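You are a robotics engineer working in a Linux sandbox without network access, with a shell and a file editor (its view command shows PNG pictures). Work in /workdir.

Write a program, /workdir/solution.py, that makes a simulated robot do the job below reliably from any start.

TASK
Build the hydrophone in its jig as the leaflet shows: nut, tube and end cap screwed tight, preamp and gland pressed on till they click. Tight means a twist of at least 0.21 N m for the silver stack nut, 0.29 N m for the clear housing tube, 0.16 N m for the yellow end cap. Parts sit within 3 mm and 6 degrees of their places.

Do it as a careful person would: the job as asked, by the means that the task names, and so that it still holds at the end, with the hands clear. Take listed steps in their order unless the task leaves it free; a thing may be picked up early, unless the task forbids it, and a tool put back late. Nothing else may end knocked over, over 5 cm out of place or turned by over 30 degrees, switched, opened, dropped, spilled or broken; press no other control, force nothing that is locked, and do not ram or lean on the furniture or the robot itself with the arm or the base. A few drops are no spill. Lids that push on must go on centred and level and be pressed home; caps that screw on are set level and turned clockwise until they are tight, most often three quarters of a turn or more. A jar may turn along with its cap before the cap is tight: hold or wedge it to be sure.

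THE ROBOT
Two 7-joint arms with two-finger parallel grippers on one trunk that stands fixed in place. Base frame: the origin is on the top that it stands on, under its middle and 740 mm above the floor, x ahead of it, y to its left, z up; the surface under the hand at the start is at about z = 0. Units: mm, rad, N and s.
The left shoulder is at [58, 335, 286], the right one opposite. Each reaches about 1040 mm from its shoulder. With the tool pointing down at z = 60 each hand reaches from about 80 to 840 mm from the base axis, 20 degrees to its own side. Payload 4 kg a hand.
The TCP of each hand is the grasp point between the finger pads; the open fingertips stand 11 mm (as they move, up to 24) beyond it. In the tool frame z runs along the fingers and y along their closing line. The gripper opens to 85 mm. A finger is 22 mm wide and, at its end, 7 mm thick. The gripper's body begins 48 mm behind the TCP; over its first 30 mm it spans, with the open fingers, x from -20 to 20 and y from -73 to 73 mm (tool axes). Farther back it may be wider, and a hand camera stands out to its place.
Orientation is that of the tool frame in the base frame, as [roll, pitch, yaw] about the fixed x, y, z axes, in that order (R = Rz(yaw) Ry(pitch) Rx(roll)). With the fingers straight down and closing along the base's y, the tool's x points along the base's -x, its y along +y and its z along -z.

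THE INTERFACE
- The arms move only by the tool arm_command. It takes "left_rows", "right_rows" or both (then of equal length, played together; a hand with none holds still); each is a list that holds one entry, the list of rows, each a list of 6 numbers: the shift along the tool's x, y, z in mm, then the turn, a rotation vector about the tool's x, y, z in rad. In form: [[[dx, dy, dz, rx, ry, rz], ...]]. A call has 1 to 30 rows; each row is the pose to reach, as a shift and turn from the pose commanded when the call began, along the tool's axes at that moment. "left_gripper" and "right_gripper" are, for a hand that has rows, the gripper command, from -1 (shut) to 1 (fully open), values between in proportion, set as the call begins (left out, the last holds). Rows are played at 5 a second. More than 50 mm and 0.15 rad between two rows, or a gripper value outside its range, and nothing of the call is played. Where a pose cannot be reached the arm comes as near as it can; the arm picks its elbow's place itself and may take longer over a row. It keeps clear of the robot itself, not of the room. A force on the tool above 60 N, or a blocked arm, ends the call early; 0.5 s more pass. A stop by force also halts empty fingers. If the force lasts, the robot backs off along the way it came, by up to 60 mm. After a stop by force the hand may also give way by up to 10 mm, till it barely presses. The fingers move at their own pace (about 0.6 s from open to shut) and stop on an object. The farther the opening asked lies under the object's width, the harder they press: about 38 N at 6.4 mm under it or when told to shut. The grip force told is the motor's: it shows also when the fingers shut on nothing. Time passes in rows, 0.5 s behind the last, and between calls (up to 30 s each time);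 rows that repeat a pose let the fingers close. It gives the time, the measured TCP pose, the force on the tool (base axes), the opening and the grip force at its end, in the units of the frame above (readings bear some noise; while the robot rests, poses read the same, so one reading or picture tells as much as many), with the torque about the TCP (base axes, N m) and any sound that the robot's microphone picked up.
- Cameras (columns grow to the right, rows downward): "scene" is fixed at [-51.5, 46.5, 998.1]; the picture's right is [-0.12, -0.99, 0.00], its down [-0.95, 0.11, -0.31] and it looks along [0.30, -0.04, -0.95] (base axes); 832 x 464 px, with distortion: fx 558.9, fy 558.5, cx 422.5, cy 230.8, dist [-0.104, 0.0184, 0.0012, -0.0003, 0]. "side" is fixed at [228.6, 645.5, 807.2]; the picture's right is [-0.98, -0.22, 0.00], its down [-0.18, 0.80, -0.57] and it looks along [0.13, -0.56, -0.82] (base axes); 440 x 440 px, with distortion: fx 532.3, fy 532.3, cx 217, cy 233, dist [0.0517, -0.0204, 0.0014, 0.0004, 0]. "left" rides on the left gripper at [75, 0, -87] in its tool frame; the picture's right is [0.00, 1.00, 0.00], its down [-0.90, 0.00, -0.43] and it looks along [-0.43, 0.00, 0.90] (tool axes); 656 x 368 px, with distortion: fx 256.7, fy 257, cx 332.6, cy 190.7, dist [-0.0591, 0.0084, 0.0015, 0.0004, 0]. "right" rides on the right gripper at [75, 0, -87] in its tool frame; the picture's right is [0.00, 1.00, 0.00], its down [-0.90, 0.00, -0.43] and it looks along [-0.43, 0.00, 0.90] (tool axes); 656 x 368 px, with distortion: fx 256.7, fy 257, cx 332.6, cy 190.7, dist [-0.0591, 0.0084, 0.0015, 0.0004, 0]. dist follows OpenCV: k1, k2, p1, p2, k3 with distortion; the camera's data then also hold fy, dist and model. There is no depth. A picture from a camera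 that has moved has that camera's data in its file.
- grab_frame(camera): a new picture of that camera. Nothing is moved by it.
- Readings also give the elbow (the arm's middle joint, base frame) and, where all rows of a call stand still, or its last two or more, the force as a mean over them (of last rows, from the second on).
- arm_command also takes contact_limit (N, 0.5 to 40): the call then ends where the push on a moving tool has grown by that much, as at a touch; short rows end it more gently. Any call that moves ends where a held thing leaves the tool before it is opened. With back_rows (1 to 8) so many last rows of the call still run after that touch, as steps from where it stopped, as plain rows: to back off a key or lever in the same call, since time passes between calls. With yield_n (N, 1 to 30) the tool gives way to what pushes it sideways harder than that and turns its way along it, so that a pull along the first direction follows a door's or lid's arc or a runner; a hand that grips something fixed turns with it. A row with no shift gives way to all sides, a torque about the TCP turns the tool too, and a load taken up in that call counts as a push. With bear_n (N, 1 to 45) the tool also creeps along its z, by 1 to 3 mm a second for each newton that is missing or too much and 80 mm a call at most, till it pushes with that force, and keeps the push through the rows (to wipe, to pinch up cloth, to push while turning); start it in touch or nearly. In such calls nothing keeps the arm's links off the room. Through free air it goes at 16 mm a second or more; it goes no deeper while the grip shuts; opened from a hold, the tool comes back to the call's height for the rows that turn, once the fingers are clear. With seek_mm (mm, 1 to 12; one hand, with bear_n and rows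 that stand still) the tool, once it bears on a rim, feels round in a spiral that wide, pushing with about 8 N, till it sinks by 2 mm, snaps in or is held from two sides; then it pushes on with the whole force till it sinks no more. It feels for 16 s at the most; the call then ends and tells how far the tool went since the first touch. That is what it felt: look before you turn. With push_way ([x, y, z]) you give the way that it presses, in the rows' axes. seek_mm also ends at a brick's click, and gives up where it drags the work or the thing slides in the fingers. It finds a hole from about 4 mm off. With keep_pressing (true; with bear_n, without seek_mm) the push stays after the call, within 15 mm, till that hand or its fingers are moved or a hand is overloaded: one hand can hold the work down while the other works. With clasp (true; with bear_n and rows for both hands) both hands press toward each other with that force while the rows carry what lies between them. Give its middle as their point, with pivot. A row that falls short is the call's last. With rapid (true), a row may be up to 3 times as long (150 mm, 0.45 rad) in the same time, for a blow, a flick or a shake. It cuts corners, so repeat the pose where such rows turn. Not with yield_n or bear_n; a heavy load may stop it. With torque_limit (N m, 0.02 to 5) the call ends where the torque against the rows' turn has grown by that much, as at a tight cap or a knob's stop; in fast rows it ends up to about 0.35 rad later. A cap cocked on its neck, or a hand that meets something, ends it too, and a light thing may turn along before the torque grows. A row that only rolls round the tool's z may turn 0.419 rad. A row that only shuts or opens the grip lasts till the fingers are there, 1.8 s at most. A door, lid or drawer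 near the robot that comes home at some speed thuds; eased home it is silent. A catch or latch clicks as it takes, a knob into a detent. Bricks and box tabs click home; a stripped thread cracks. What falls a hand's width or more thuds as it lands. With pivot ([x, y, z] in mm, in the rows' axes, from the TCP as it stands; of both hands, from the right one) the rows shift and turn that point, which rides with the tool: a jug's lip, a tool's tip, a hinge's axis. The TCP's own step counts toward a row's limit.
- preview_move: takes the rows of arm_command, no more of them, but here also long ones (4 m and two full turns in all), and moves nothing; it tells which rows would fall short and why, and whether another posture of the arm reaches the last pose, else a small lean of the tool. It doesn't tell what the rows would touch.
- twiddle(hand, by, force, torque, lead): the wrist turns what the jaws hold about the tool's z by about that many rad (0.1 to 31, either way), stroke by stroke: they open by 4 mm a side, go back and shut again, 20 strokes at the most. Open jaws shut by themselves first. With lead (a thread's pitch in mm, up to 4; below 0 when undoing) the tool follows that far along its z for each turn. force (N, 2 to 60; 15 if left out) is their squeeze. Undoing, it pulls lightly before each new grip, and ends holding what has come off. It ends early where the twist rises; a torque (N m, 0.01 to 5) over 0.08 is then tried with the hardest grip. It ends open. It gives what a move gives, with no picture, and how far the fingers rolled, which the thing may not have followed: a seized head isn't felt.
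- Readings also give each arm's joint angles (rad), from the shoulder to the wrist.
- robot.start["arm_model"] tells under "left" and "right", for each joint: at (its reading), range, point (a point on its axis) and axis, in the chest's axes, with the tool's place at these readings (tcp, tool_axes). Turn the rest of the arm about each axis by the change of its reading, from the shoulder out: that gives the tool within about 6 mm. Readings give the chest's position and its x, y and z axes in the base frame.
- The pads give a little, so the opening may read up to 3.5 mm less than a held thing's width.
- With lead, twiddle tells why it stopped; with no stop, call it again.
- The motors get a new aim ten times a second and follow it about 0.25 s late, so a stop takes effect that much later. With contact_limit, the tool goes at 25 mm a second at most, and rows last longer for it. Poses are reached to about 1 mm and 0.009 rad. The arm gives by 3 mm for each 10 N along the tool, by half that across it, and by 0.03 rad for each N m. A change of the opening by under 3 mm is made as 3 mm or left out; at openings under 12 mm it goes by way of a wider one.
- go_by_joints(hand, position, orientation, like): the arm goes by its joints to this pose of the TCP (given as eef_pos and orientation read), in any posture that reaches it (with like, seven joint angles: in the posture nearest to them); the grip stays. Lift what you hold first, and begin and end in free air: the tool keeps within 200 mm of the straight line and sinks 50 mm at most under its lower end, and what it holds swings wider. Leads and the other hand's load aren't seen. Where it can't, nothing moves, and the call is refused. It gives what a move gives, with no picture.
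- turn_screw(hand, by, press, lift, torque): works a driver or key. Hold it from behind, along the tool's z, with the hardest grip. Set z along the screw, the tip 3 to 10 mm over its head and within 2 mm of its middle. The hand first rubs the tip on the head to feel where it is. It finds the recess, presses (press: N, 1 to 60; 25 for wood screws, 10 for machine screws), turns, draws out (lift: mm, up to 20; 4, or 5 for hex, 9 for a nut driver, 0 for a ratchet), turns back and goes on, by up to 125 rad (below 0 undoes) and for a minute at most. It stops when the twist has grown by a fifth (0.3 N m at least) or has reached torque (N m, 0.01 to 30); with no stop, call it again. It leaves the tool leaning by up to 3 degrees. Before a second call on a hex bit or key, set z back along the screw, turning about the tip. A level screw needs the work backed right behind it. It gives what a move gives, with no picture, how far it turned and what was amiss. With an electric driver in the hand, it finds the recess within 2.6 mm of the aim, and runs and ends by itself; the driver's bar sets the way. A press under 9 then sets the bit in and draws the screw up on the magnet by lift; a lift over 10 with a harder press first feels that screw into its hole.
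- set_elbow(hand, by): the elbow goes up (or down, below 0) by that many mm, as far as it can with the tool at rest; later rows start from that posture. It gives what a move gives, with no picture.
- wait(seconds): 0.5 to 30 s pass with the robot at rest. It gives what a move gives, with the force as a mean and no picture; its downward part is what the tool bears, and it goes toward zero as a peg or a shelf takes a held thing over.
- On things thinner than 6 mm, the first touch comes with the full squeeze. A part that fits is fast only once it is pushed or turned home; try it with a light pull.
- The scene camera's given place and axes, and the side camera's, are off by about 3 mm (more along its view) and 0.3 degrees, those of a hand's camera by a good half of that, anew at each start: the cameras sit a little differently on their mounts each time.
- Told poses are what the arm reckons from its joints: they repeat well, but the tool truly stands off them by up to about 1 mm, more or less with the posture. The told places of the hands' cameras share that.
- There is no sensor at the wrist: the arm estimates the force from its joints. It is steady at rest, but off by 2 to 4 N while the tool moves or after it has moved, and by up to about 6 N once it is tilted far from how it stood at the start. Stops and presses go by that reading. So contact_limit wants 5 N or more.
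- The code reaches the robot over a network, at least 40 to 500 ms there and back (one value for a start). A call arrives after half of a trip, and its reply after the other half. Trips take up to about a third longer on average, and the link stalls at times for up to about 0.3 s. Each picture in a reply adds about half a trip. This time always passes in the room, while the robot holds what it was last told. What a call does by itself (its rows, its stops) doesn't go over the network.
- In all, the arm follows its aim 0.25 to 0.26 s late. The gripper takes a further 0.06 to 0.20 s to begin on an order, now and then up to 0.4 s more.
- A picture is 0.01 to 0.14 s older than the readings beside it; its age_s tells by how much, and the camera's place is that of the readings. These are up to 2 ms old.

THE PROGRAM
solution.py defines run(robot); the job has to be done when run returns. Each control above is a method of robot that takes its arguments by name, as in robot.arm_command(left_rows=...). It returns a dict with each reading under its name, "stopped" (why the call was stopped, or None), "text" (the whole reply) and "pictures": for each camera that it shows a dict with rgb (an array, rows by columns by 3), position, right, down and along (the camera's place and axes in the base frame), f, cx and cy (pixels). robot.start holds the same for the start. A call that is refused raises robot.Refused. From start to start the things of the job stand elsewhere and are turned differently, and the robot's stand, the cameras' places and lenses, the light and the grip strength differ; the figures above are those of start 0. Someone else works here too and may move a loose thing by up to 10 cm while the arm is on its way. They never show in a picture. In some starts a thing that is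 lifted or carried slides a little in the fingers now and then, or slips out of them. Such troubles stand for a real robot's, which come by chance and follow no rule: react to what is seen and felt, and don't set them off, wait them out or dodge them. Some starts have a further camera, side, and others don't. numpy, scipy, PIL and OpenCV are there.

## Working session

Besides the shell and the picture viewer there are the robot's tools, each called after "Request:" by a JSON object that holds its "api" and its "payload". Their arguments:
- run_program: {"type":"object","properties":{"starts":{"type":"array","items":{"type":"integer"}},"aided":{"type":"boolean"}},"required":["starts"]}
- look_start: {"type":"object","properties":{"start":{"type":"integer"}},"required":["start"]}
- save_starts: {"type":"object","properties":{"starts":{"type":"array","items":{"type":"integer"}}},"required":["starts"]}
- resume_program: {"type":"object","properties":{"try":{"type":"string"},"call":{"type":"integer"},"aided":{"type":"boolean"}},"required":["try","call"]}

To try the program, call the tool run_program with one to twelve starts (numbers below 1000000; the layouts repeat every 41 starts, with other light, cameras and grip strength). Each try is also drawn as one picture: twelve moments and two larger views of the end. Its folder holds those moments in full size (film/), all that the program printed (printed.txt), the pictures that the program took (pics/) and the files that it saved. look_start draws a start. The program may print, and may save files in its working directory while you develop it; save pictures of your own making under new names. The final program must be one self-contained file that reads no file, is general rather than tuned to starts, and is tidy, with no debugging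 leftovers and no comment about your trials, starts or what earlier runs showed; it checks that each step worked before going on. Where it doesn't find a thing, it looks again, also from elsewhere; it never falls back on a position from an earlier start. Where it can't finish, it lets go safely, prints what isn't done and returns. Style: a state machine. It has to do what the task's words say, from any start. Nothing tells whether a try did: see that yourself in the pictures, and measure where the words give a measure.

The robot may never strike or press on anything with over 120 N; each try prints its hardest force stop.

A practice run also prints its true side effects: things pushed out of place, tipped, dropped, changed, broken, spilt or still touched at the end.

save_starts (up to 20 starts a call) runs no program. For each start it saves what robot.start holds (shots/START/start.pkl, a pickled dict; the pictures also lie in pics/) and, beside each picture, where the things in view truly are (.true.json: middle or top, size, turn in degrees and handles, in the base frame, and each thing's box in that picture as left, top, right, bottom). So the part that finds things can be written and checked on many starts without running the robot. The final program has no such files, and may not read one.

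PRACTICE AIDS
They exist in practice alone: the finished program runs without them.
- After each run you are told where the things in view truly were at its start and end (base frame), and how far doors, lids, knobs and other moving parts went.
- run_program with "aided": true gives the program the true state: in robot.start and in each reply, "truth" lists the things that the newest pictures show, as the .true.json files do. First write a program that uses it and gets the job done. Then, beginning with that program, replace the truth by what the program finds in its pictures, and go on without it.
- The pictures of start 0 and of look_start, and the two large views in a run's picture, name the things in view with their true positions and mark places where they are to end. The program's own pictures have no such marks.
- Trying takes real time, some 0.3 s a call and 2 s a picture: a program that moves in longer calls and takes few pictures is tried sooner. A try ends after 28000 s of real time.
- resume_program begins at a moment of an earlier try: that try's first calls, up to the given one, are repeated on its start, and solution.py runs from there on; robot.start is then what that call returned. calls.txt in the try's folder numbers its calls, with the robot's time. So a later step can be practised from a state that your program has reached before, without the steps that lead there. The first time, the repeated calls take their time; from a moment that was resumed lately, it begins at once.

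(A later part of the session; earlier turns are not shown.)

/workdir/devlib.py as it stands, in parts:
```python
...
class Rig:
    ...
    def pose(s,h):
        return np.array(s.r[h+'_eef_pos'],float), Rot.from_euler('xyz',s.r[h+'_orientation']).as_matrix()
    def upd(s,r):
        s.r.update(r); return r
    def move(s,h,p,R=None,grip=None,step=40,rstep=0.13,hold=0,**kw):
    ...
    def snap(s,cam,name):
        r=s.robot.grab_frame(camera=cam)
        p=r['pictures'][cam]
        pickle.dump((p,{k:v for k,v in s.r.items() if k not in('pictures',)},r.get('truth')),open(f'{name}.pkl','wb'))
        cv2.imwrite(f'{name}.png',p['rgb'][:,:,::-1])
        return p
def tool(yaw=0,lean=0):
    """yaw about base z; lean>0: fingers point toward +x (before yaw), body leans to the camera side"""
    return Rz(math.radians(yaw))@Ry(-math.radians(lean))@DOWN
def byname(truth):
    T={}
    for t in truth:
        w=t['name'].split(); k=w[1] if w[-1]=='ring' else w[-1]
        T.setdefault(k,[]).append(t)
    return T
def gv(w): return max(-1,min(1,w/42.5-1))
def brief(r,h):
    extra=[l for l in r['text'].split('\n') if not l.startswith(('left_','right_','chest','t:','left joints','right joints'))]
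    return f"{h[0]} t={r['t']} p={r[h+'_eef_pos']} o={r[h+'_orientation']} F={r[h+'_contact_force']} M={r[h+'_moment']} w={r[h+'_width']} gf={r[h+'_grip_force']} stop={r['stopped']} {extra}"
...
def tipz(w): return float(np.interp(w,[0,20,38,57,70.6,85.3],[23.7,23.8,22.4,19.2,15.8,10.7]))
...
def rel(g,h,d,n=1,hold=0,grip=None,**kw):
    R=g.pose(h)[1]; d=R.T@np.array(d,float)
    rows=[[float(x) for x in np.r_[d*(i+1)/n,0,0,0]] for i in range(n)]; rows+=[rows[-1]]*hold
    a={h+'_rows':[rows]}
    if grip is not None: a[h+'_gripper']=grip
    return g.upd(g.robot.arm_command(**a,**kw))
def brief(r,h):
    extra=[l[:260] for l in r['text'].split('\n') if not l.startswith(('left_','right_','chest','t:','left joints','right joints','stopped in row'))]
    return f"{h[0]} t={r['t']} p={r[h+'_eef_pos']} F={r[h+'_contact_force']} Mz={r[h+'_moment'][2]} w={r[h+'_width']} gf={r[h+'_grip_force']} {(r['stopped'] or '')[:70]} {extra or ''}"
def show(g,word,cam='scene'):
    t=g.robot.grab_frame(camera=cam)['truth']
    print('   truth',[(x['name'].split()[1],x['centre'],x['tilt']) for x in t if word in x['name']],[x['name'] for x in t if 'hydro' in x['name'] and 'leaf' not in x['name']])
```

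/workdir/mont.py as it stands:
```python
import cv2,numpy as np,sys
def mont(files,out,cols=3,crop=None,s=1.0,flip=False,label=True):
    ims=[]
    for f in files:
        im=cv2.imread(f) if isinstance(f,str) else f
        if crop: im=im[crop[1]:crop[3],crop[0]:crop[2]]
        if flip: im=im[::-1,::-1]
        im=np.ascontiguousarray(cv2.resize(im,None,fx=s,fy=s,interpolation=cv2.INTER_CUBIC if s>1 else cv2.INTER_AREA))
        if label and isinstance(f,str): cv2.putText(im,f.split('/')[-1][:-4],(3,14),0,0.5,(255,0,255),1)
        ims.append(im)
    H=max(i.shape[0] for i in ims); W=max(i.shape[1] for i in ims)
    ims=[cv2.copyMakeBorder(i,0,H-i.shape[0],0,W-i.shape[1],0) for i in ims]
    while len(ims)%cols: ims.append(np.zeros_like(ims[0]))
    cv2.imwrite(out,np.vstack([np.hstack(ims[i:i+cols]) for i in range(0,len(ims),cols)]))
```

Request:
{"api": "run_program", "payload": {"starts": [0], "aided": true}}

```text
start 0: the program ran to its end; ended at 233 s after 166 calls; force stops 0; side effects: none; picture: runs/005_start0/film.png
truly, at the start (base frame, mm): red seal ring middle [395.0, 180.0, 20.0], turned -88.0 degrees; blue insulating sleeve middle [230.0, 405.0, 23.0], turned -38.0 degrees; cream piezo ring middle [310.0, 230.0, 21.0], turned -94.0 degrees; copper contact ring middle [235.0, -45.0, 20.0], turned -85.0 degrees; cream piezo ring middle [310.0, 300.0, 21.0], turned -89.0 degrees; copper contact ring middle [235.0, -115.0, 20.0], turned -89.0 degrees; cream piezo ring middle [235.0, 230.0, 21.0], turned -89.0 degrees; copper contact ring middle [310.0, -45.0, 20.0], turned -90.0 degrees; cream piezo ring middle [235.0, 300.0, 21.0], turned -94.0 degrees; brass tail weight middle [290.0, -311.0, 7.0], turned 78.0 degrees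; silver stack nut middle [175.0, -140.0, 16.0], turned 60.0 degrees; green preamp can middle [170.0, -245.0, 16.0], turned -24.0 degrees; clear housing tube middle [470.0, 244.0, 35.0], turned -25.0 degrees; yellow end cap middle [401.0, -152.0, 20.0], turned -137.0 degrees; black cable gland middle [363.0, 105.0, 18.0], turned -179.0 degrees; hydrophone leaflet middle [589.0, 47.0, 133.0], turned -90.0 degrees
truly, at the end (base frame, mm): red seal ring middle [340.0, 97.0, 18.0], turned -126.0 degrees; blue insulating sleeve middle [230.0, 405.0, 23.0], turned -38.0 degrees; cream piezo ring middle [305.0, 60.0, 38.0], turned -97.0 degrees; copper contact ring middle [230.0, -39.0, 19.0], turned -107.0 degrees; cream piezo ring middle [305.0, 60.0, 46.0], turned -89.0 degrees; copper contact ring middle [306.0, 61.0, 53.0], turned -89.0 degrees; cream piezo ring middle [235.0, 230.0, 21.0], turned -89.0 degrees; copper contact ring middle [305.0, 61.0, 58.0], turned -90.0 degrees; cream piezo ring middle [235.0, 300.0, 21.0], turned -94.0 degrees; brass tail weight middle [290.0, -311.0, 7.0], turned 78.0 degrees; silver stack nut middle [175.0, -140.0, 16.0], turned 60.0 degrees; green preamp can middle [170.0, -245.0, 16.0], turned -24.0 degrees; clear housing tube middle [470.0, 244.0, 35.0], turned -24.0 degrees; yellow end cap middle [401.0, -152.0, 20.0], turned -137.0 degrees; black cable gland middle [403.0, 106.0, 19.0], turned -179.0 degrees; hydrophone foot middle [305.0, 60.0, 66.0], turned -90.0 degrees
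0], [0.6, -0.1, 0.3], [0.5, 0.0, 0.2], [-0.4, 0.4, 0.1]]
   l t=131.6 p=[304.9, 60.1, 78.9] F=[0.0, -1.0, 0.5] Mz=0.23 w=33.9 gf=37.7   under 57.1888888888889
   l t=133.1 p=[304.8, 60.2, 79.6] F=[0.0, -0.9, 0.9] Mz=0.21 w=48.0 gf=0.0  
   truth [('piezo', [305.0, 60.0, 38.0], 0), ('piezo', [305.0, 60.0, 46.0], 0), ('piezo', [235.0, 230.0, 21.0], 0), ('piezo', [235.0, 300.0, 21.0], 0)] ['hydrophone foot']
ring3 r t=149.1 p=[234.7, -114.5, 38.3] F=[-0.1, -1.4, 0.0] Mz=0.01 w=38.1 gf=38.0  
   fine [[1.3, 0.7, -0.1], [-0.2, -0.5, 0.7], [-0.3, -0.6, -1.0], [0.1, 0.9, 0.5]]
   r t=159.7 p=[305.1, 60.4, 79.8] F=[-0.3, -1.1, -0.2] Mz=-0.05 w=38.1 gf=38.0   under 58.4
   r t=161.1 p=[305.1, 60.4, 80.0] F=[-0.4, -1.1, 0.3] Mz=-0.04 w=51.9 gf=0.0  
   truth [('contact', [230.0, -39.0, 19.0], 25), ('contact', [306.0, 61.0, 53.0], 0), ('contact', [310.0, -45.0, 20.0], 0)] ['hydrophone foot']
ring4 l t=175.8 p=[237.5, 228.6, 88.9] F=[-0.1, 0.5, 0.6] Mz=0.2 w=0.0 gf=28.5  
   fine [[0.0, -0.3, -0.0], [0.0, -0.3, -0.2], [0.1, 0.8, -0.2], [-0.1, -0.2, 0.7]]
   l t=183.3 p=[305.2, 60.4, 146.8] F=[0.4, -1.4, 1.1] Mz=0.12 w=0.0 gf=28.6 stopped in row 3 (left hand): the force on the tool changed by as much  under 125.0888888888889
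   l t=185.0 p=[305.2, 59.5, 147.0] F=[0.8, -0.9, 0.0] Mz=0.15 w=48.9 gf=0.0  
   truth [('piezo', [305.0, 60.0, 38.0], 0), ('piezo', [305.0, 60.0, 46.0], 0), ('piezo', [235.0, 230.0, 21.0], 0), ('piezo', [235.0, 300.0, 21.0], 0)] ['hydrophone foot']
ring5 r t=199.4 p=[310.2, -45.5, 38.9] F=[1.8, 0.0, -0.3] Mz=-0.12 w=38.1 gf=37.5  
   fine [[0.1, 0.1, 0.1]]
   r t=206.0 p=[305.6, 60.2, 91.8] F=[-1.1, -1.6, 0.4] Mz=-0.1 w=38.1 gf=37.5   under 70.4
   r t=207.7 p=[305.5, 60.3, 91.6] F=[-1.2, -1.7, 0.7] Mz=-0.1 w=51.9 gf=0.1  
   truth [('contact', [230.0, -39.0, 19.0], 25), ('contact', [306.0, 61.0, 53.0], 0), ('contact', [305.0, 61.0, 58.0], 0)] ['hydrophone foot']
ring6 l t=221.5 p=[240.4, 298.5, 116.2] F=[0.1, -0.9, -0.1] Mz=0.13 w=0.0 gf=30.5  
   fine [[-0.5, 0.2, -1.1], [0.5, 0.5, -0.1], [-0.4, 0.4, -0.2], [0.7, -1.0, -0.2]]
   l t=229.4 p=[305.9, 58.7, 146.6] F=[0.7, -0.2, 1.1] Mz=0.17 w=0.0 gf=30.2 stopped in row 3 (left hand): the force on the tool changed by as much  under 124.88888888888889
   l t=231.1 p=[305.7, 59.7, 146.7] F=[0.8, -0.5, -0.2] Mz=0.15 w=48.3 gf=0.2  
   truth [('piezo', [305.0, 60.0, 38.0], 0), ('piezo', [305.0, 60.0, 46.0], 0), ('piezo', [235.0, 230.0, 21.0], 0), ('piezo', [235.0, 300.0, 21.0], 0)] ['hydrophone foot']
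```

```bash
cd /workdir; head -c 4500 runs/005_start0/printed.txt
```

```text
   fine [[-0.9, -0.5, -0.2], [0.2, -0.5, -0.2], [0.3, 0.5, -0.4], [0.3, -0.6, 0.4]]
62 l t=13.2 p=[392.3, 177.9, 32.6] F=[1.1, -1.0, 0.1] Mz=0.36 w=62.4 gf=0.0  
58 l t=14.7 p=[392.3, 177.9, 32.6] F=[1.0, -0.9, -0.1] Mz=0.35 w=58.5 gf=0.1  
55 l t=15.9 p=[392.3, 177.9, 32.6] F=[1.0, -1.1, 0.1] Mz=0.36 w=55.5 gf=0.6  
l t=18.0 p=[392.0, 177.4, 163.1] F=[-1.0, -2.1, -2.4] Mz=0.24 w=55.5 gf=0.5  
   fine [[0.5, -0.2, -0.9], [0.8, 0.0, 0.1], [-0.4, -0.4, -0.2], [-0.3, -0.1, -0.3]]
   fine [[-0.5, -0.2, 0.3], [0.3, -0.1, -0.9], [0.6, 0.0, 0.1], [-0.5, 0.1, 0.3]]
l t=32.3 p=[301.3, 59.7, 44.2] F=[-0.1, -2.0, 0.2] Mz=0.35 w=55.2 gf=0.0  
l t=33.9 p=[301.2, 59.6, 44.2] F=[0.1, -1.8, -0.3] Mz=0.34 w=68.4 gf=0.0  
   truth [('seal', [340.0, 97.0, 18.0], 14)] ['hydrophone foot']
sleeve l t=45.6 p=[230.1, 404.9, 143.8] F=[0.1, -0.6, 0.5] Mz=0.15 w=0.0 gf=30.4  
   fine [[-1.7, -1.4, -0.4], [0.6, 0.5, 0.1], [-0.6, -0.4, 0.1], [0.5, 0.4, -0.1]]
   l t=56.1 p=[305.6, 59.7, 146.7] F=[0.5, -0.2, 1.4] Mz=0.23 w=0.0 gf=30.3 stopped in row 13 (left hand): the force on the tool changed by as muc  under 85.43999999999998
   l t=57.6 p=[305.6, 59.7, 146.6] F=[0.2, -0.4, 0.3] Mz=0.27 w=26.1 gf=0.1  
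   truth [('insulating', [230.0, 405.0, 23.0], 0)] ['hydrophone foot']
ring0 l t=70.1 p=[310.4, 229.7, 38.5] F=[-0.1, -1.3, 1.5] Mz=0.2 w=33.9 gf=37.6  
   fine [[-0.1, -1.0, -1.6], [0.3, 0.6, 0.3], [0.1, 0.2, -0.1], [0.0, 0.1, -0.1]]
   l t=80.7 p=[304.9, 59.9, 79.4] F=[-0.3, -0.6, 0.9] Mz=0.1 w=33.9 gf=37.7   under 57.6888888888889
   l t=82.2 p=[304.9, 59.9, 79.5] F=[0.1, -0.7, 1.3] Mz=0.11 w=47.7 gf=0.0  
   truth [('piezo', [305.0, 60.0, 38.0], 0), ('piezo', [310.0, 300.0, 21.0], 0), ('piezo', [235.0, 230.0, 21.0], 0), ('piezo', [235.0, 300.0, 21.0], 0)] ['hydrophone foot']
ring1 r t=98.8 p=[234.6, -45.3, 38.4] F=[-0.3, -1.6, 0.6] Mz=-0.07 w=38.1 gf=37.8  
   fine [[0.0, -0.2, -0.2], [0.1, -0.1, 0.1]]
   r t=104.2 p=[305.1, 59.8, 147.5] F=[0.9, -0.7, 1.5] Mz=-0.1 w=0.0 gf=25.6 stopped in row 3 (right hand): the force on the tool changed by as muc  under 126.1
   r t=105.8 p=[305.2, 59.8, 147.7] F=[0.6, -1.0, 1.1] Mz=-0.12 w=51.9 gf=0.1  
   truth [('contact', [230.0, -39.0, 19.0], 25), ('contact', [235.0, -115.0, 20.0], 0), ('contact', [310.0, -45.0, 20.0], 0)] ['hydrophone foot']
ring2 l t=120.6 p=[309.9, 300.1, 38.7] F=[0.2, -1.2, 0.6] Mz=0.24 w=33.9 gf=38.2  
   fine [[-1.6, 0.2, -1.0], [0.6, -0.1, 0.3], [0.5, 0.0, 0.2], [-0.4, 0.4, 0.1]]
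   l t=131.6 p=[304.9, 60.1, 78.9] F=[0.0, -1.0, 0.5] Mz=0.23 w=33.9 gf=37.7   under 57.1888888888889
   l t=133.1 p=[304.8, 60.2, 79.6] F=[0.0, -0.9, 0.9] Mz=0.21 w=48.0 gf=0.0  
   truth [('piezo', [305.0, 60.0, 38.0], 0), ('piezo', [305.0, 60.0, 46.0], 0), ('piezo', [235.0, 230.0, 21.0], 0), ('piezo', [235.0, 300.0, 21.0], 0)] ['hydrophone foot']
ring3 r t=149.1 p=[234.7, -114.5, 38.3] F=[-0.1, -1.4, 0.0] Mz=0.01 w=38.1 gf=38.0  
   fine [[1.3, 0.7, -0.1], [-0.2, -0.5, 0.7], [-0.3, -0.6, -1.0], [0.1, 0.9, 0.5]]
   r t=159.7 p=[305.1, 60.4, 79.8] F=[-0.3, -1.1, -0.2] Mz=-0.05 w=38.1 gf=38.0   under 58.4
   r t=161.1 p=[305.1, 60.4, 80.0] F=[-0.4, -1.1, 0.3] Mz=-0.04 w=51.9 gf=0.0  
   truth [('contact', [230.0, -39.0, 19.0], 25), ('contact', [306.0, 61.0, 53.0], 0), ('contact', [310.0, -45.0, 20.0], 0)] ['hydrophone foot']
ring4 l t=175.8 p=[237.5, 228.6, 88.9] F=[-0.1, 0.5, 0.6] Mz=0.2 w=0.0 gf=28.5  
   fine [[0.0, -0.3, -0.0], [0.0, -0.3, -0.2], [0.1, 0.8, -0.2], [-0.1, -0.2, 0.7]]
   l t=183.3 p=[305.2, 60.4, 146.8] F=[0.4, -1.4, 1.1] Mz=0.12 w=0.0 gf=28.6 stopped in row 3 (left hand): the force on the tool changed by as much  under 125.0888888888889
   l t=185.0 p=[305.2, 59.5, 147.0] F=[0.8, -0.9, 0.0] Mz=0.15 w=48.9 gf=0.0  
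   truth [('piezo', [305.0, 60.0, 38.0], 0), ('piezo', [305.0, 60.0, 46.0], 0), ('piezo', [235.0, 230.0, 21.0], 0), ('piezo', [235.0, 300.0, 21.0], 0)] ['hydrophone foot']
ring5 r t=199.4 p=[310.2, -45.5, 38.9] F=[1.8, 0.0, -0.3] Mz=-0.12 w=38.1 gf=37.5  
   fine [[0.1, 0.1, 0.1]]
   r t=206.0 p=[305.6, 60.2, 91.8] F=[-1.1, -1.6, 0.4] Mz=-0.1 w=38.1 gf=37.5   under 70.4
   r t=207.7 p=[305.5, 60.3, 91.6] F=[-1.2, -1.7, 0.7] Mz=-0.1 w=51.9 gf=0.1  
   truth [('contact', [230.0, -39.0, 19.0], 25), ('contact', [306.0, 61.0, 53.0], 0), ('contact', [305.0, 61.0, 58.0], 0)] ['hydrophone foot']
ring6 l t=221.5 p=[240.4, 298.5, 116.2] F=[0.1, -0.9, -0.1] Mz=0.13 w=0.0 gf=30.5  
   fine [[-0.5, 0.2, -1.1], [0.5, 0.5, -0.1], [-0.4, 0.4, -0.2], [0.7, -1.0, -0.2]]
   l t=229.4 p=[305.9
```

```bash
cd /workdir && cat > solution.py <<'EOF'
import sys; sys.path.insert(0,'/workdir')
from devlib import *
def run(robot):
    g=Rig(robot)
    T=byname(robot.start['truth'])
    J=np.array(T['seal'][0]['centre'])+[-90,-120,-20]
    g.move('right',[380,-380,300],tool(-30))
    h='left'
    g.move(h,[400,100,200],tool(0))
    r=robot.preview_move(left_rows=[[[100,0,0,0,0,0],[250,100,150,0,0,0],[0,0,0,0,0,2.5],[0,0,0,0,0,0]]]); print({k:v for k,v in r.items() if k not in('truth',)})
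    r=robot.preview_move(left_rows=[[[10,0,0,0,0,0]]]); print(r['text'])
    def z(rows,**k): return g.upd(robot.arm_command(left_rows=[rows],**k))
    print('still',[z([[0]*6])['left_eef_pos'] for i in range(5)])
    print('wait',[g.upd(robot.wait(seconds=0.5))['left_eef_pos'] for i in range(4)])
    print('updown',[z([[0,0,s*5,0,0,0],[0,0,s*10,0,0,0]]+[[0,0,s*10,0,0,0]]*3)['left_eef_pos'] for i in range(4) for s in (1,-1)])
    print('wait',[g.upd(robot.wait(seconds=1))['left_eef_pos'] for i in range(3)])
    c=np.array(T['seal'][0]['centre']); c[2]=19.5
    R=tool(45,28); off=np.array([3,0,13.])
    g.move(h,c-R@off+[0,0,100],R,grip=gv(70)); g.move(h,c-R@off+[0,0,15],R)
    g.move(h,c-R@off,R,hold=2)
    for w in (56,52,48,44,40,35):
        print(w,brief(rel(g,h,[0,0,0],3,grip=gv(w)),h)); g.snap(h,f'seal{w}')
    rel(g,h,[0,0,0],3,grip=gv(70)); g.snap(h,'seal70')
    rel(g,h,[0,0,0],3,grip=gv(50))
    print(brief(rel(g,h,[0,0,130],10),h)); g.snap(h,'seal_up')
    R=tool(0,28)
    print(brief(g.move(h,J+[0,0,140]-R@off,R,step=15,rstep=0.06),h)); g.snap(h,'seal_carry')
    print(brief(g.move(h,J+[0,0,45]-R@off,R,step=10),h))
    print(brief(rel(g,h,[0,0,-14],7,contact_limit=5),h)); g.snap(h,'seal_down')
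    print(brief(rel(g,h,[0,0,0],3,grip=gv(68)),h)); g.snap(h,'seal_rel')
    rel(g,h,[0,0,130],8); show(g,'seal',h)
EOF
```

```text
(no output)
```

Request:
{"api": "run_program", "payload": {"starts": [18], "aided": true}}

```text
start 18: the program ran to its end; ended at 80 s after 53 calls; force stops 0; side effects: none; picture: runs/006_start18/film.png
truly, at the start (base frame, mm): red seal ring middle [445.0, 130.0, 20.0], turned -88.0 degrees; blue insulating sleeve middle [358.0, 87.0, 32.0], turned 134.0 degrees; cream piezo ring middle [360.0, 180.0, 21.0], turned -94.0 degrees; copper contact ring middle [285.0, -95.0, 20.0], turned -85.0 degrees; cream piezo ring middle [360.0, 250.0, 21.0], turned -89.0 degrees; copper contact ring middle [285.0, -165.0, 20.0], turned -89.0 degrees; cream piezo ring middle [285.0, 180.0, 21.0], turned -89.0 degrees; copper contact ring middle [360.0, -95.0, 20.0], turned -90.0 degrees; cream piezo ring middle [285.0, 250.0, 21.0], turned -94.0 degrees; brass tail weight middle [370.0, -230.0, 16.0], turned 24.0 degrees; silver stack nut middle [358.0, -343.0, 7.0], turned 51.0 degrees; green preamp can middle [297.0, -249.0, 18.0], turned 100.0 degrees; clear housing tube middle [453.0, 264.0, 36.0], turned 110.0 degrees; yellow end cap middle [465.0, -79.0, 19.0], turned -100.0 degrees; black cable gland middle [499.0, -202.0, 19.0], turned -14.0 degrees; hydrophone foot middle [355.0, 10.0, 66.0], turned -90.0 degrees
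truly, at the end (base frame, mm): red seal ring middle [444.0, 130.0, 20.0], turned -84.0 degrees; blue insulating sleeve middle [358.0, 87.0, 32.0], turned 134.0 degrees; cream piezo ring middle [360.0, 180.0, 21.0], turned -94.0 degrees; copper contact ring middle [285.0, -95.0, 20.0], turned -85.0 degrees; cream piezo ring middle [360.0, 250.0, 21.0], turned -89.0 degrees; copper contact ring middle [285.0, -165.0, 20.0], turned -89.0 degrees; cream piezo ring middle [285.0, 180.0, 21.0], turned -89.0 degrees; copper contact ring middle [360.0, -95.0, 20.0], turned -90.0 degrees; cream piezo ring middle [285.0, 250.0, 21.0], turned -94.0 degrees; brass tail weight middle [370.0, -230.0, 16.0], turned 24.0 degrees; silver stack nut middle [358.0, -343.0, 7.0], turned 51.0 degrees; green preamp can middle [297.0, -249.0, 18.0], turned 100.0 degrees; clear housing tube middle [418.0, 252.0, 36.0], turned -162.0 degrees; yellow end cap middle [465.0, -79.0, 19.0], turned -100.0 degrees; black cable gland middle [497.0, -210.0, 19.0], turned -103.0 degrees; hydrophone foot middle [355.0, 10.0, 66.0], turned -90.0 degrees
{'stopped': None, 'text': 'left hand would fall short: row 2, 3, 4 (row 2: joint 4 at its end (1 is at the shoulder); short by 68.0 mm and 0.0 rad; another posture of the arm reaches the last pose)', 'left hand would fall short': 'row 2, 3, 4 (row 2: joint 4 at its end (1 is at the shoulder); short by 68.0 mm and 0.0 rad; another posture of the arm reaches the last pose)', 'pictures': {}}
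every row is in reach
still [[399.8, 99.4, 200.0], [399.8, 99.4, 200.0], [399.8, 99.4, 200.0], [399.8, 99.4, 200.1], [399.8, 99.4, 200.0]]
wait [[399.8, 99.4, 200.0], [399.8, 99.4, 200.0], [399.8, 99.4, 200.0], [399.8, 99.4, 200.0]]
updown [[400.1, 99.4, 190.2], [399.7, 99.4, 199.8], [400.2, 99.8, 189.8], [400.0, 99.3, 199.8], [400.2, 99.5, 189.8], [399.9, 99.3, 199.6], [400.1, 99.6, 190.0], [400.1, 99.4, 199.5]]
wait [[400.1, 99.4, 199.6], [400.1, 99.4, 199.5], [400.1, 99.4, 199.5]]
56 l t=44.0 p=[442.3, 127.4, 32.4] F=[-0.9, -1.0, -0.2] Mz=0.14 w=56.8 gf=0.6  
52 l t=46.3 p=[442.3, 127.4, 32.5] F=[-0.1, -1.1, 0.2] Mz=0.09 w=50.8 gf=0.6  
48 l t=48.5 p=[442.2, 127.4, 32.6] F=[-0.5, -0.8, 1.5] Mz=0.09 w=48.0 gf=0.8  
44 l t=50.9 p=[442.2, 127.2, 33.4] F=[-1.9, -0.9, 2.6] Mz=-0.05 w=43.6 gf=1.0  
40 l t=53.2 p=[442.1, 127.1, 33.8] F=[-1.2, -0.3, 3.4] Mz=-0.08 w=40.8 gf=3.0  
35 l t=55.5 p=[442.1, 126.1, 34.8] F=[-1.7, -1.7, -0.3] Mz=-0.04 w=34.4 gf=2.2 stopped in row 2 (left hand): the held thing left the tool; the comman 
l t=63.5 p=[441.9, 126.4, 164.4] F=[-0.5, -0.9, -0.5] Mz=-0.02 w=50.4 gf=0.0  
l t=67.6 p=[351.2, 10.1, 152.6] F=[-1.2, 0.2, -0.4] Mz=-0.14 w=50.4 gf=0.1  
l t=71.0 p=[351.1, 10.0, 58.0] F=[0.8, -1.4, -0.3] Mz=0.34 w=50.4 gf=0.1  
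l t=73.3 p=[351.9, 9.8, 43.9] F=[-1.1, -1.7, 0.3] Mz=0.27 w=50.4 gf=0.0  
l t=75.8 p=[352.0, 9.6, 44.3] F=[-1.1, -1.6, 0.2] Mz=0.27 w=68.4 gf=0.0  
   truth [('seal', [444.0, 130.0, 20.0], 0)] ['hydrophone foot']
```

```bash
cd /workdir && head -c 2000 runs/006_start18/printed.txt; python3 -c "
from mont import *
d='runs/006_start18/'
mont([d+k+'.png' for k in 'seal56 seal48 seal40 seal70 seal_up seal_carry seal_down seal_rel'.split()],'v/a.png',cols=4,crop=(200,130,460,368),s=1.4,flip=True)
"
```

```text
{'stopped': None, 'text': 'left hand would fall short: row 2, 3, 4 (row 2: joint 4 at its end (1 is at the shoulder); short by 68.0 mm and 0.0 rad; another posture of the arm reaches the last pose)', 'left hand would fall short': 'row 2, 3, 4 (row 2: joint 4 at its end (1 is at the shoulder); short by 68.0 mm and 0.0 rad; another posture of the arm reaches the last pose)', 'pictures': {}}
every row is in reach
still [[399.8, 99.4, 200.0], [399.8, 99.4, 200.0], [399.8, 99.4, 200.0], [399.8, 99.4, 200.1], [399.8, 99.4, 200.0]]
wait [[399.8, 99.4, 200.0], [399.8, 99.4, 200.0], [399.8, 99.4, 200.0], [399.8, 99.4, 200.0]]
updown [[400.1, 99.4, 190.2], [399.7, 99.4, 199.8], [400.2, 99.8, 189.8], [400.0, 99.3, 199.8], [400.2, 99.5, 189.8], [399.9, 99.3, 199.6], [400.1, 99.6, 190.0], [400.1, 99.4, 199.5]]
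wait [[400.1, 99.4, 199.6], [400.1, 99.4, 199.5], [400.1, 99.4, 199.5]]
56 l t=44.0 p=[442.3, 127.4, 32.4] F=[-0.9, -1.0, -0.2] Mz=0.14 w=56.8 gf=0.6  
52 l t=46.3 p=[442.3, 127.4, 32.5] F=[-0.1, -1.1, 0.2] Mz=0.09 w=50.8 gf=0.6  
48 l t=48.5 p=[442.2, 127.4, 32.6] F=[-0.5, -0.8, 1.5] Mz=0.09 w=48.0 gf=0.8  
44 l t=50.9 p=[442.2, 127.2, 33.4] F=[-1.9, -0.9, 2.6] Mz=-0.05 w=43.6 gf=1.0  
40 l t=53.2 p=[442.1, 127.1, 33.8] F=[-1.2, -0.3, 3.4] Mz=-0.08 w=40.8 gf=3.0  
35 l t=55.5 p=[442.1, 126.1, 34.8] F=[-1.7, -1.7, -0.3] Mz=-0.04 w=34.4 gf=2.2 stopped in row 2 (left hand): the held thing left the tool; the comman 
l t=63.5 p=[441.9, 126.4, 164.4] F=[-0.5, -0.9, -0.5] Mz=-0.02 w=50.4 gf=0.0  
l t=67.6 p=[351.2, 10.1, 152.6] F=[-1.2, 0.2, -0.4] Mz=-0.14 w=50.4 gf=0.1  
l t=71.0 p=[351.1, 10.0, 58.0] F=[0.8, -1.4, -0.3] Mz=0.34 w=50.4 gf=0.1  
l t=73.3 p=[351.9, 9.8, 43.9] F=[-1.1, -1.7, 0.3] Mz=0.27 w=50.4 gf=0.0  
l t=75.8 p=[352.0, 9.6, 44.3] F=[-1.1, -1.6, 0.2] Mz=0.27 w=68.4 gf=0.0  
   truth [('seal', [444.0, 130.0, 20.0], 0)] ['hydrophone foot']
```

View /workdir/v/a.png

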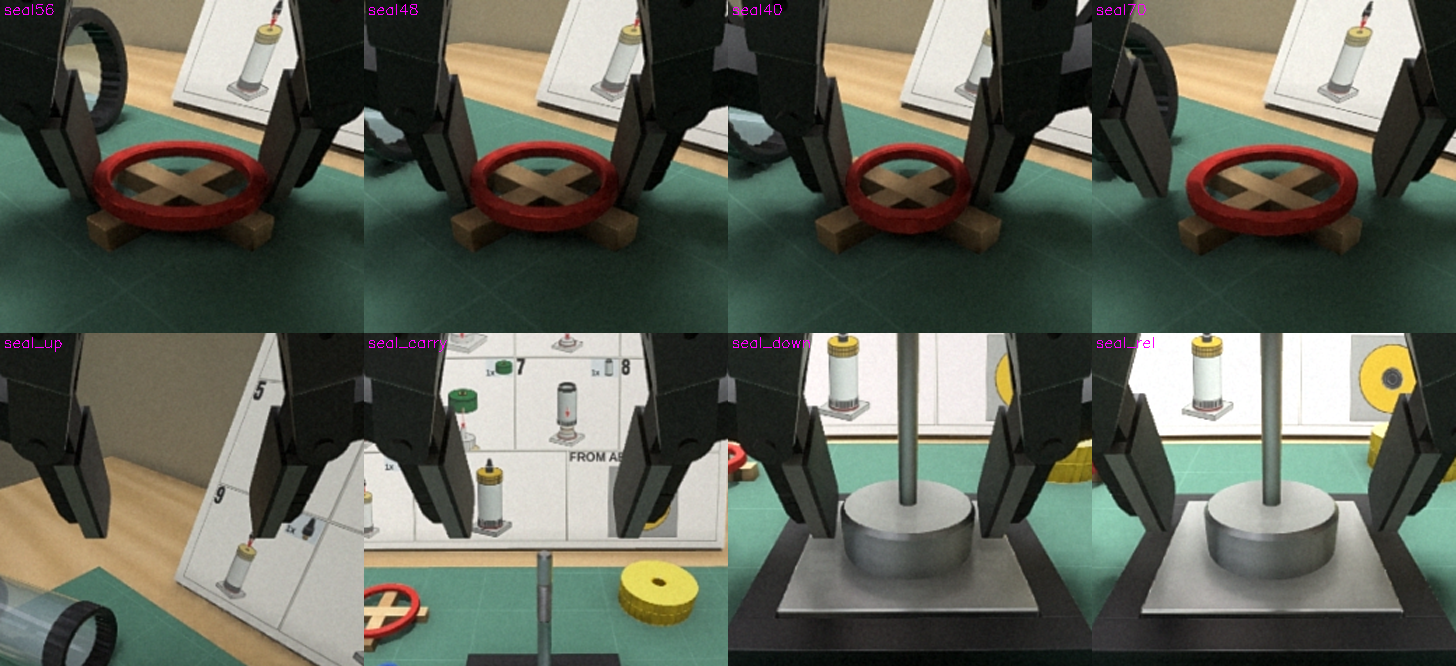

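```bash
cd /workdir
cat >> devlib.py <<'EOF'
class Rig2(Rig):
    """tracks the commanded pose"""
    def __init__(s,robot):
        super().__init__(robot); s.cmd={h:s.pose(h) for h in('left','right')}
    def sync(s,h,a=1.0):
        p,R=s.pose(h); p0,R0=s.cmd[h]
        s.cmd[h]=(p0+a*(p-p0),R0@Rot.from_rotvec(a*Rot.from_matrix(R0.T@R).as_rotvec()).as_matrix())
    def move(s,h,p=None,R=None,grip=None,step=30,rstep=0.12,hold=0,d=None,**kw):
        if d is not None: p=s.cmd[h][0]+np.array(d,float)
        if p is None: p=s.cmd[h][0]
        if R is None: R=s.cmd[h][1]
        while True:
            p0,R0=s.cmd[h]
            d=R0.T@(np.array(p,float)-p0); w=Rot.from_matrix(R0.T@R).as_rotvec()
            n=max(1,math.ceil(np.linalg.norm(d)/step),math.ceil(np.linalg.norm(w)/rstep))
            m=min(n,30-hold)
            rows=[[float(x) for x in np.r_[d,w]*(i+1)/n] for i in range(m)]
            rows+= [rows[-1]]*hold
            a={h+'_rows':[rows]}
            if grip is not None: a[h+'_gripper']=grip
            r=s.upd(s.robot.arm_command(**a,**kw))
            s.cmd[h]=(p0+R0@d*m/n,R0@Rot.from_rotvec(w*m/n).as_matrix())
            s.sync(h,1.0 if (r['stopped'] or 'reach' in r['text'] or 'bear_n' in kw) else 0.2)
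            if m==n or r['stopped']: return r
    def call(s,name,h,**kw):
        r=s.upd(getattr(s.robot,name)(hand=h,**kw)); s.sync(h); return r
    def park(s,h):
        sg=1 if h=='left' else -1
        p=s.cmd[h][0]
        if p[2]<220: s.move(h,[p[0],p[1],220])
        s.move(h,[380,sg*420,260],tool(sg*40))
def put(g,J,h,c,d,ht,grip_z,yaw,zend,name,release=True):
    R=tool(yaw); under=c[2]-ht/2; zt=grip_z+tipz(d)
    g.park('left' if h=='right' else 'right')
    g.move(h,[c[0],c[1],190],R,grip=gv(d+14)); g.move(h,np.array([c[0],c[1],zt+25]),R)
    g.move(h,d=[0,0,-25],step=7,hold=1); print(name,brief(g.move(h,grip=-1,hold=2),h))
    dz=zt-under
    g.move(h,d=[0,0,12],step=4)
    g.move(h,[c[0],c[1],135+dz]); R=tool(0)
    g.move(h,J+[0,0,128+dz],R,hold=1)
    print('  ',brief(g.move(h,J+[0,0,zend+dz],step=4,contact_limit=6),h),'under',round(g.pose(h)[0][2]-dz,1))
    if release:
        g.move(h,grip=gv(d+14),hold=2); g.move(h,J+[0,0,190])
    return dz
EOF
cat > solution.py <<'EOF'
import sys; sys.path.insert(0,'/workdir')
from devlib import *
def run(robot):
    g=Rig2(robot)
    T=byname(robot.start['truth'])
    J=np.array(T['seal'][0]['centre'])+[-90,-120,-20]
    g.park('right')
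    h='left'
    c=np.array(T['seal'][0]['centre']); c[2]=19.5
    L=38; R=tool(45,L)
    off=np.array([7.5,26,23.8-4.5])   # ring centre in tool
    g.move(h,c-R@off+[0,0,100],R,grip=gv(16)); g.move(h,c-R@off+[0,0,15],R)
    print(brief(g.move(h,c-R@off,R,hold=2,step=4),h)); g.snap(h,'seal_a')
    print(brief(g.move(h,grip=-1,hold=3),h)); g.snap(h,'seal_b')
    print(brief(g.move(h,d=[0,0,130],step=15),h)); g.snap(h,'seal_up')
    R=tool(0,L)
    print(brief(g.move(h,J+[0,0,140]-R@off,R,step=15,rstep=0.06),h)); g.snap(h,'seal_carry')
    print(brief(g.move(h,J+[0,0,50]-R@off,R,step=10,contact_limit=5),h))
    print(brief(g.move(h,d=[0,0,-14],step=2,contact_limit=5),h)); g.snap(h,'seal_down')
    print(brief(g.move(h,grip=gv(16),hold=3),h)); g.snap(h,'seal_rel')
    g.move(h,d=[0,0,130]); show(g,'seal',h)
    T=byname(robot.grab_frame(camera='scene')['truth'])
    put(g,J,h,np.array(T['sleeve'][0]['centre']),12,45,38,20,36,'sleeve'); show(g,'sleeve',h)
    z=35
    for i in range(7):
        if i%2==0: h='left'; t=T['piezo'][i//2]; d,ht=34,8; c=np.array(t['centre']); c[2]=21
        else: h='right'; t=T['contact'][i//2]; d,ht=38,5; c=np.array(t['centre']); c[2]=19.5
        if np.hypot(c[0]-58,c[1]-335)<255: h='right'
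        put(g,J,h,c,d,ht,16,0,max(z+1.5,58),f'ring{i}'); z+=ht
    show(g,'ring')
    T=byname(robot.grab_frame(camera='scene')['truth'])
    c=np.array(T['weight'][0]['centre']); put(g,J,'right',c,38,14,c[2]-5,0,80,'weight'); show(g,'weight')
    T=byname(robot.grab_frame(camera='scene')['truth'])
    c=np.array(T['nut'][0]['centre']); put(g,J,'right',c,28,14,c[2]-5,-30,90,'nut',release=False); show(g,'nut')
    print(brief(g.move('right',hold=1),'right'))
EOF
```

```text
(no output)
```

Request:
{"api": "run_program", "payload": {"starts": [18], "aided": true}}

```text
start 18: the program ran to its end; ended at 291 s after 139 calls; force stops 0; side effects: hy nut is still touched; picture: runs/007_start18/film.png
truly, at the start (base frame, mm): red seal ring middle [445.0, 130.0, 20.0], turned -88.0 degrees; blue insulating sleeve middle [358.0, 87.0, 32.0], turned 134.0 degrees; cream piezo ring middle [360.0, 180.0, 21.0], turned -94.0 degrees; copper contact ring middle [285.0, -95.0, 20.0], turned -85.0 degrees; cream piezo ring middle [360.0, 250.0, 21.0], turned -89.0 degrees; copper contact ring middle [285.0, -165.0, 20.0], turned -89.0 degrees; cream piezo ring middle [285.0, 180.0, 21.0], turned -89.0 degrees; copper contact ring middle [360.0, -95.0, 20.0], turned -90.0 degrees; cream piezo ring middle [285.0, 250.0, 21.0], turned -94.0 degrees; brass tail weight middle [370.0, -230.0, 16.0], turned 24.0 degrees; silver stack nut middle [358.0, -343.0, 7.0], turned 51.0 degrees; green preamp can middle [297.0, -249.0, 18.0], turned 100.0 degrees; clear housing tube middle [453.0, 264.0, 36.0], turned 110.0 degrees; yellow end cap middle [465.0, -79.0, 19.0], turned -100.0 degrees; black cable gland middle [499.0, -202.0, 19.0], turned -14.0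 degrees; hydrophone foot middle [355.0, 10.0, 66.0], turned -90.0 degrees
truly, at the end (base frame, mm): red seal ring middle [447.0, 128.0, 20.0], turned -88.0 degrees; blue insulating sleeve middle [355.0, 10.0, 57.0], turned 113.0 degrees; cream piezo ring middle [355.0, 10.0, 38.0], turned -96.0 degrees; copper contact ring middle [355.0, 10.0, 44.0], turned -83.0 degrees; cream piezo ring middle [355.0, 9.0, 51.0], turned -83.0 degrees; copper contact ring middle [355.0, 10.0, 57.0], turned -89.0 degrees; cream piezo ring middle [355.0, 10.0, 64.0], turned -89.0 degrees; copper contact ring middle [355.0, 10.0, 70.0], turned -90.0 degrees; cream piezo ring middle [355.0, 10.0, 76.0], turned -95.0 degrees; brass tail weight middle [355.0, 10.0, 87.0], turned 23.0 degrees; silver stack nut middle [355.0, 10.0, 128.0], turned 81.0 degrees; green preamp can middle [297.0, -249.0, 18.0], turned 100.0 degrees; clear housing tube middle [521.0, 288.0, 34.0], turned 23.0 degrees; yellow end cap middle [465.0, -79.0, 19.0], turned -100.0 degrees; black cable gland middle [501.0, -194.0, 19.0], turned 77.0 degrees; hydrophone foot middle [355.0, 10.0, 66.0], turned -90.0 degrees
, -2.2, 1.0] Mz=0.06 w=16.0 gf=0.1  
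   truth [('seal', [447.0, 128.0, 20.0], 0)] ['hydrophone foot']
sleeve l t=42.6 p=[358.0, 87.8, 61.5] F=[-0.6, -1.0, -0.3] Mz=0.19 w=11.2 gf=30.9  
   l t=53.2 p=[355.0, 10.0, 88.1] F=[-0.3, -0.9, -0.8] Mz=0.18 w=11.2 gf=30.5   under 35.8
   truth [('insulating', [355.0, 10.0, 57.0], 0)] ['hydrophone foot']
ring0 l t=66.4 p=[360.3, 180.3, 38.5] F=[-0.6, -1.0, -0.4] Mz=0.12 w=34.0 gf=31.2  
   l t=76.2 p=[354.8, 9.6, 79.4] F=[0.7, -1.6, -0.1] Mz=0.22 w=34.0 gf=30.7   under 57.7
ring1 r t=94.2 p=[285.0, -96.2, 39.1] F=[0.0, 1.1, 3.6] Mz=-0.04 w=37.6 gf=30.5  
   r t=105.1 p=[353.8, 10.2, 78.7] F=[0.4, 0.5, 4.8] Mz=0.0 w=37.6 gf=31.1   under 57.3
ring2 l t=122.2 p=[360.3, 250.3, 38.3] F=[0.3, -0.4, -0.4] Mz=0.11 w=34.0 gf=31.0  
   l t=132.9 p=[355.1, 9.8, 80.2] F=[-0.5, -1.5, -1.0] Mz=0.04 w=33.6 gf=30.5   under 58.5
ring3 r t=150.5 p=[285.7, -165.7, 38.8] F=[0.3, 0.1, 3.7] Mz=-0.08 w=38.0 gf=30.7  
   r t=162.0 p=[355.3, 9.9, 79.1] F=[0.5, -0.3, 3.7] Mz=-0.08 w=38.0 gf=30.8   under 57.7
ring4 l t=180.8 p=[284.8, 179.9, 38.4] F=[0.1, 0.3, 0.5] Mz=0.06 w=34.0 gf=31.0  
   l t=190.9 p=[354.6, 10.3, 84.0] F=[-2.2, -0.8, -0.4] Mz=0.19 w=34.0 gf=31.0   under 62.3
ring5 r t=209.3 p=[360.2, -96.1, 38.4] F=[1.3, 0.8, 2.8] Mz=0.12 w=38.0 gf=30.4  
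   r t=219.3 p=[355.4, 10.0, 91.1] F=[-0.1, 0.9, 3.4] Mz=-0.05 w=38.0 gf=30.4   under 69.7
ring6 r t=231.9 p=[284.9, 250.3, 39.0] F=[0.8, -0.5, 4.0] Mz=0.03 w=34.0 gf=31.0  
   r t=242.1 p=[355.1, 9.8, 97.0] F=[-0.4, 0.8, 2.7] Mz=-0.11 w=34.0 gf=30.9   under 75.3
   truth [('seal', [447.0, 128.0, 20.0], 0), ('piezo', [355.0, 10.0, 38.0], 0), ('contact', [355.0, 10.0, 44.0], 0), ('piezo', [355.0, 9.0, 51.0], 0), ('contact', [355.0, 10.0, 57.0], 0), ('piezo', [355.0, 10.0, 64.0], 0), ('contact', [356.0, 10.0, 70.0], 0), ('piezo', [355.0, 10.0, 77.0], 0)] ['hydrophone foot']
weight r t=256.1 p=[370.1, -229.5, 32.7] F=[2.8, 0.2, 3.9] Mz=0.06 w=37.6 gf=30.3  
   r t=265.5 p=[354.9, 9.5, 104.5] F=[0.3, -0.6, 2.9] Mz=0.06 w=37.6 gf=30.3   under 80.1
   truth [('tail', [355.0, 10.0, 87.0], 0)] ['hydrophone foot']
nut r t=280.1 p=[358.2, -343.1, 25.6] F=[-1.0, 1.2, 2.9] Mz=-0.09 w=27.6 gf=31.0  
   r t=288.9 p=[355.2, 10.1, 146.7] F=[-2.2, 0.2, 1.7] Mz=0.01 w=27.6 gf=31.1 stopped in row 4 (right hand): the force on the tool changed by as muc  under 121.5
   truth [('stack', [355.0, 10.0, 128.0], 1)] ['hydrophone foot']
r t=290.8 p=[355.1, 10.1, 146.6] F=[-2.0, 0.5, 1.5] Mz=0.01 w=27.6 gf=31.1
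```

```bash
cd /workdir; head -c 2300 runs/007_start18/printed.txt; tail -2 runs/007_start18/calls.txt; python3 -c "
from mont import *
d='runs/007_start18/'
mont([d+k+'.png' for k in 'seal_a seal_b seal_up seal_carry seal_down seal_rel'.split()],'v/a.png',cols=3,crop=(200,130,460,368),s=1.4,flip=True)
"
```

```text
l t=10.0 p=[459.2, 103.7, 47.8] F=[-3.1, 1.3, 19.9] Mz=-0.17 w=16.0 gf=0.1  
l t=12.5 p=[459.1, 104.1, 48.0] F=[-4.3, 0.0, 20.0] Mz=-0.24 w=0.0 gf=23.5  
l t=15.7 p=[456.5, 104.4, 169.3] F=[-1.3, -1.2, -0.6] Mz=0.02 w=0.0 gf=23.1  
l t=20.1 p=[346.9, -17.4, 153.2] F=[-0.3, 0.0, -1.8] Mz=0.14 w=0.0 gf=23.5  
l t=25.2 p=[349.3, -16.3, 64.8] F=[-0.4, -1.1, -0.6] Mz=0.34 w=0.0 gf=23.8  
l t=27.3 p=[349.5, -17.2, 58.0] F=[-1.3, -1.4, 0.0] Mz=0.15 w=0.0 gf=23.9 stopped in row 6 (left hand): the force on the tool changed by as much 
l t=30.0 p=[348.8, -17.1, 59.4] F=[-1.0, -2.2, 1.0] Mz=0.06 w=16.0 gf=0.1  
   truth [('seal', [447.0, 128.0, 20.0], 0)] ['hydrophone foot']
sleeve l t=42.6 p=[358.0, 87.8, 61.5] F=[-0.6, -1.0, -0.3] Mz=0.19 w=11.2 gf=30.9  
   l t=53.2 p=[355.0, 10.0, 88.1] F=[-0.3, -0.9, -0.8] Mz=0.18 w=11.2 gf=30.5   under 35.8
   truth [('insulating', [355.0, 10.0, 57.0], 0)] ['hydrophone foot']
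ring0 l t=66.4 p=[360.3, 180.3, 38.5] F=[-0.6, -1.0, -0.4] Mz=0.12 w=34.0 gf=31.2  
   l t=76.2 p=[354.8, 9.6, 79.4] F=[0.7, -1.6, -0.1] Mz=0.22 w=34.0 gf=30.7   under 57.7
ring1 r t=94.2 p=[285.0, -96.2, 39.1] F=[0.0, 1.1, 3.6] Mz=-0.04 w=37.6 gf=30.5  
   r t=105.1 p=[353.8, 10.2, 78.7] F=[0.4, 0.5, 4.8] Mz=0.0 w=37.6 gf=31.1   under 57.3
ring2 l t=122.2 p=[360.3, 250.3, 38.3] F=[0.3, -0.4, -0.4] Mz=0.11 w=34.0 gf=31.0  
   l t=132.9 p=[355.1, 9.8, 80.2] F=[-0.5, -1.5, -1.0] Mz=0.04 w=33.6 gf=30.5   under 58.5
ring3 r t=150.5 p=[285.7, -165.7, 38.8] F=[0.3, 0.1, 3.7] Mz=-0.08 w=38.0 gf=30.7  
   r t=162.0 p=[355.3, 9.9, 79.1] F=[0.5, -0.3, 3.7] Mz=-0.08 w=38.0 gf=30.8   under 57.7
ring4 l t=180.8 p=[284.8, 179.9, 38.4] F=[0.1, 0.3, 0.5] Mz=0.06 w=34.0 gf=31.0  
   l t=190.9 p=[354.6, 10.3, 84.0] F=[-2.2, -0.8, -0.4] Mz=0.19 w=34.0 gf=31.0   under 62.3
ring5 r t=209.3 p=[360.2, -96.1, 38.4] F=[1.3, 0.8, 2.8] Mz=0.12 w=38.0 gf=30.4  
   r t=219.3 p=[355.4, 10.0, 91.1] F=[-0.1, 0.9, 3.4] Mz=-0.05 w=38.0 gf=30.4   under 69.7
ring6 r t=231.9 p=[284.9, 250.3, 39.0] F=[0.8, -0.5, 4.0] Mz=0.03 w=34.0 gf=31.0  
   r t=242.1 p=[355.1, 9.8, 97.0] F=[-0.4, 0.8, 2.7] Mz=-0.11 w=34.0 gf=30.9   under 75.3
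   truth [('seal', [447.0, 128.0, 20.0], 0), ('piezo', [355.0, 10.0, 38.0], 0), ('contact', [355.0, 10.0, 44.0], 0), ('piezo', [355.0, 9.0, 51.0], 0), ('contact', [355.0,138 289.3 s grab_frame
139 290.8 s arm_command
```

View /workdir/v/a.png

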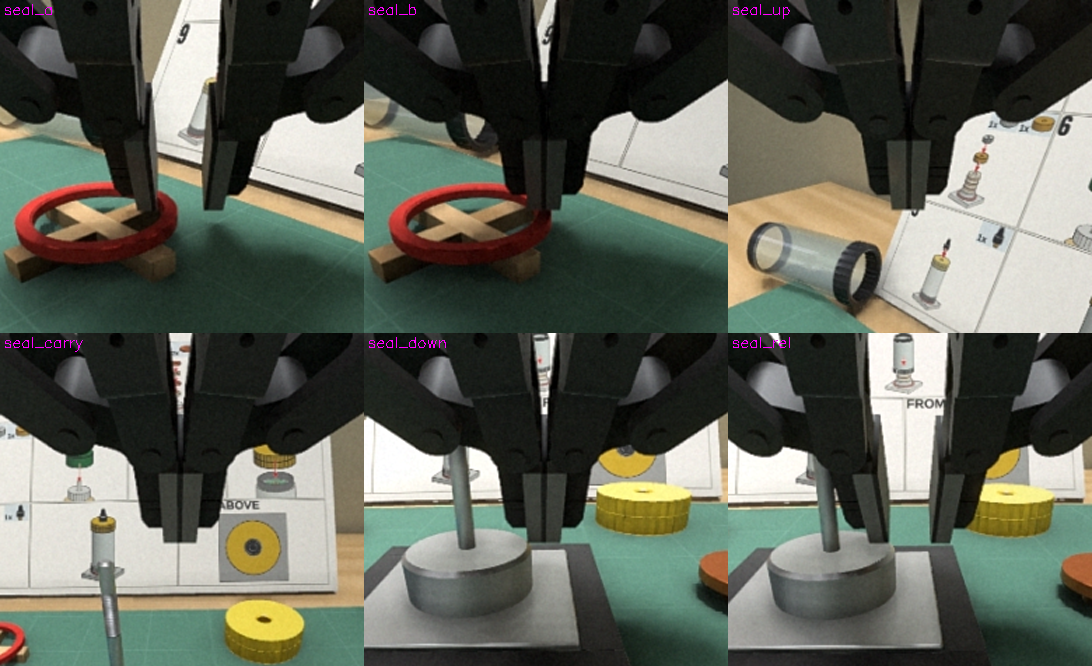

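```bash
cd /workdir && cat > solution.py <<'EOF'
import sys; sys.path.insert(0,'/workdir')
from devlib import *
def run(robot):
    g=Rig2(robot); h='right'; J=np.array([355,10,0.])
    g.move('left',[355,170,150],tool(-90,55)); g.snap('left','nut0')
    r=g.move(h,hold=10,bear_n=6); print(brief(r,h)); show(g,'nut'); g.snap('left','nut1')
    r=g.move(h,hold=10,bear_n=8,seek_mm=2); print(brief(r,h)); show(g,'nut'); g.snap('left','nut2')
EOF
```

```text
(no output)
```

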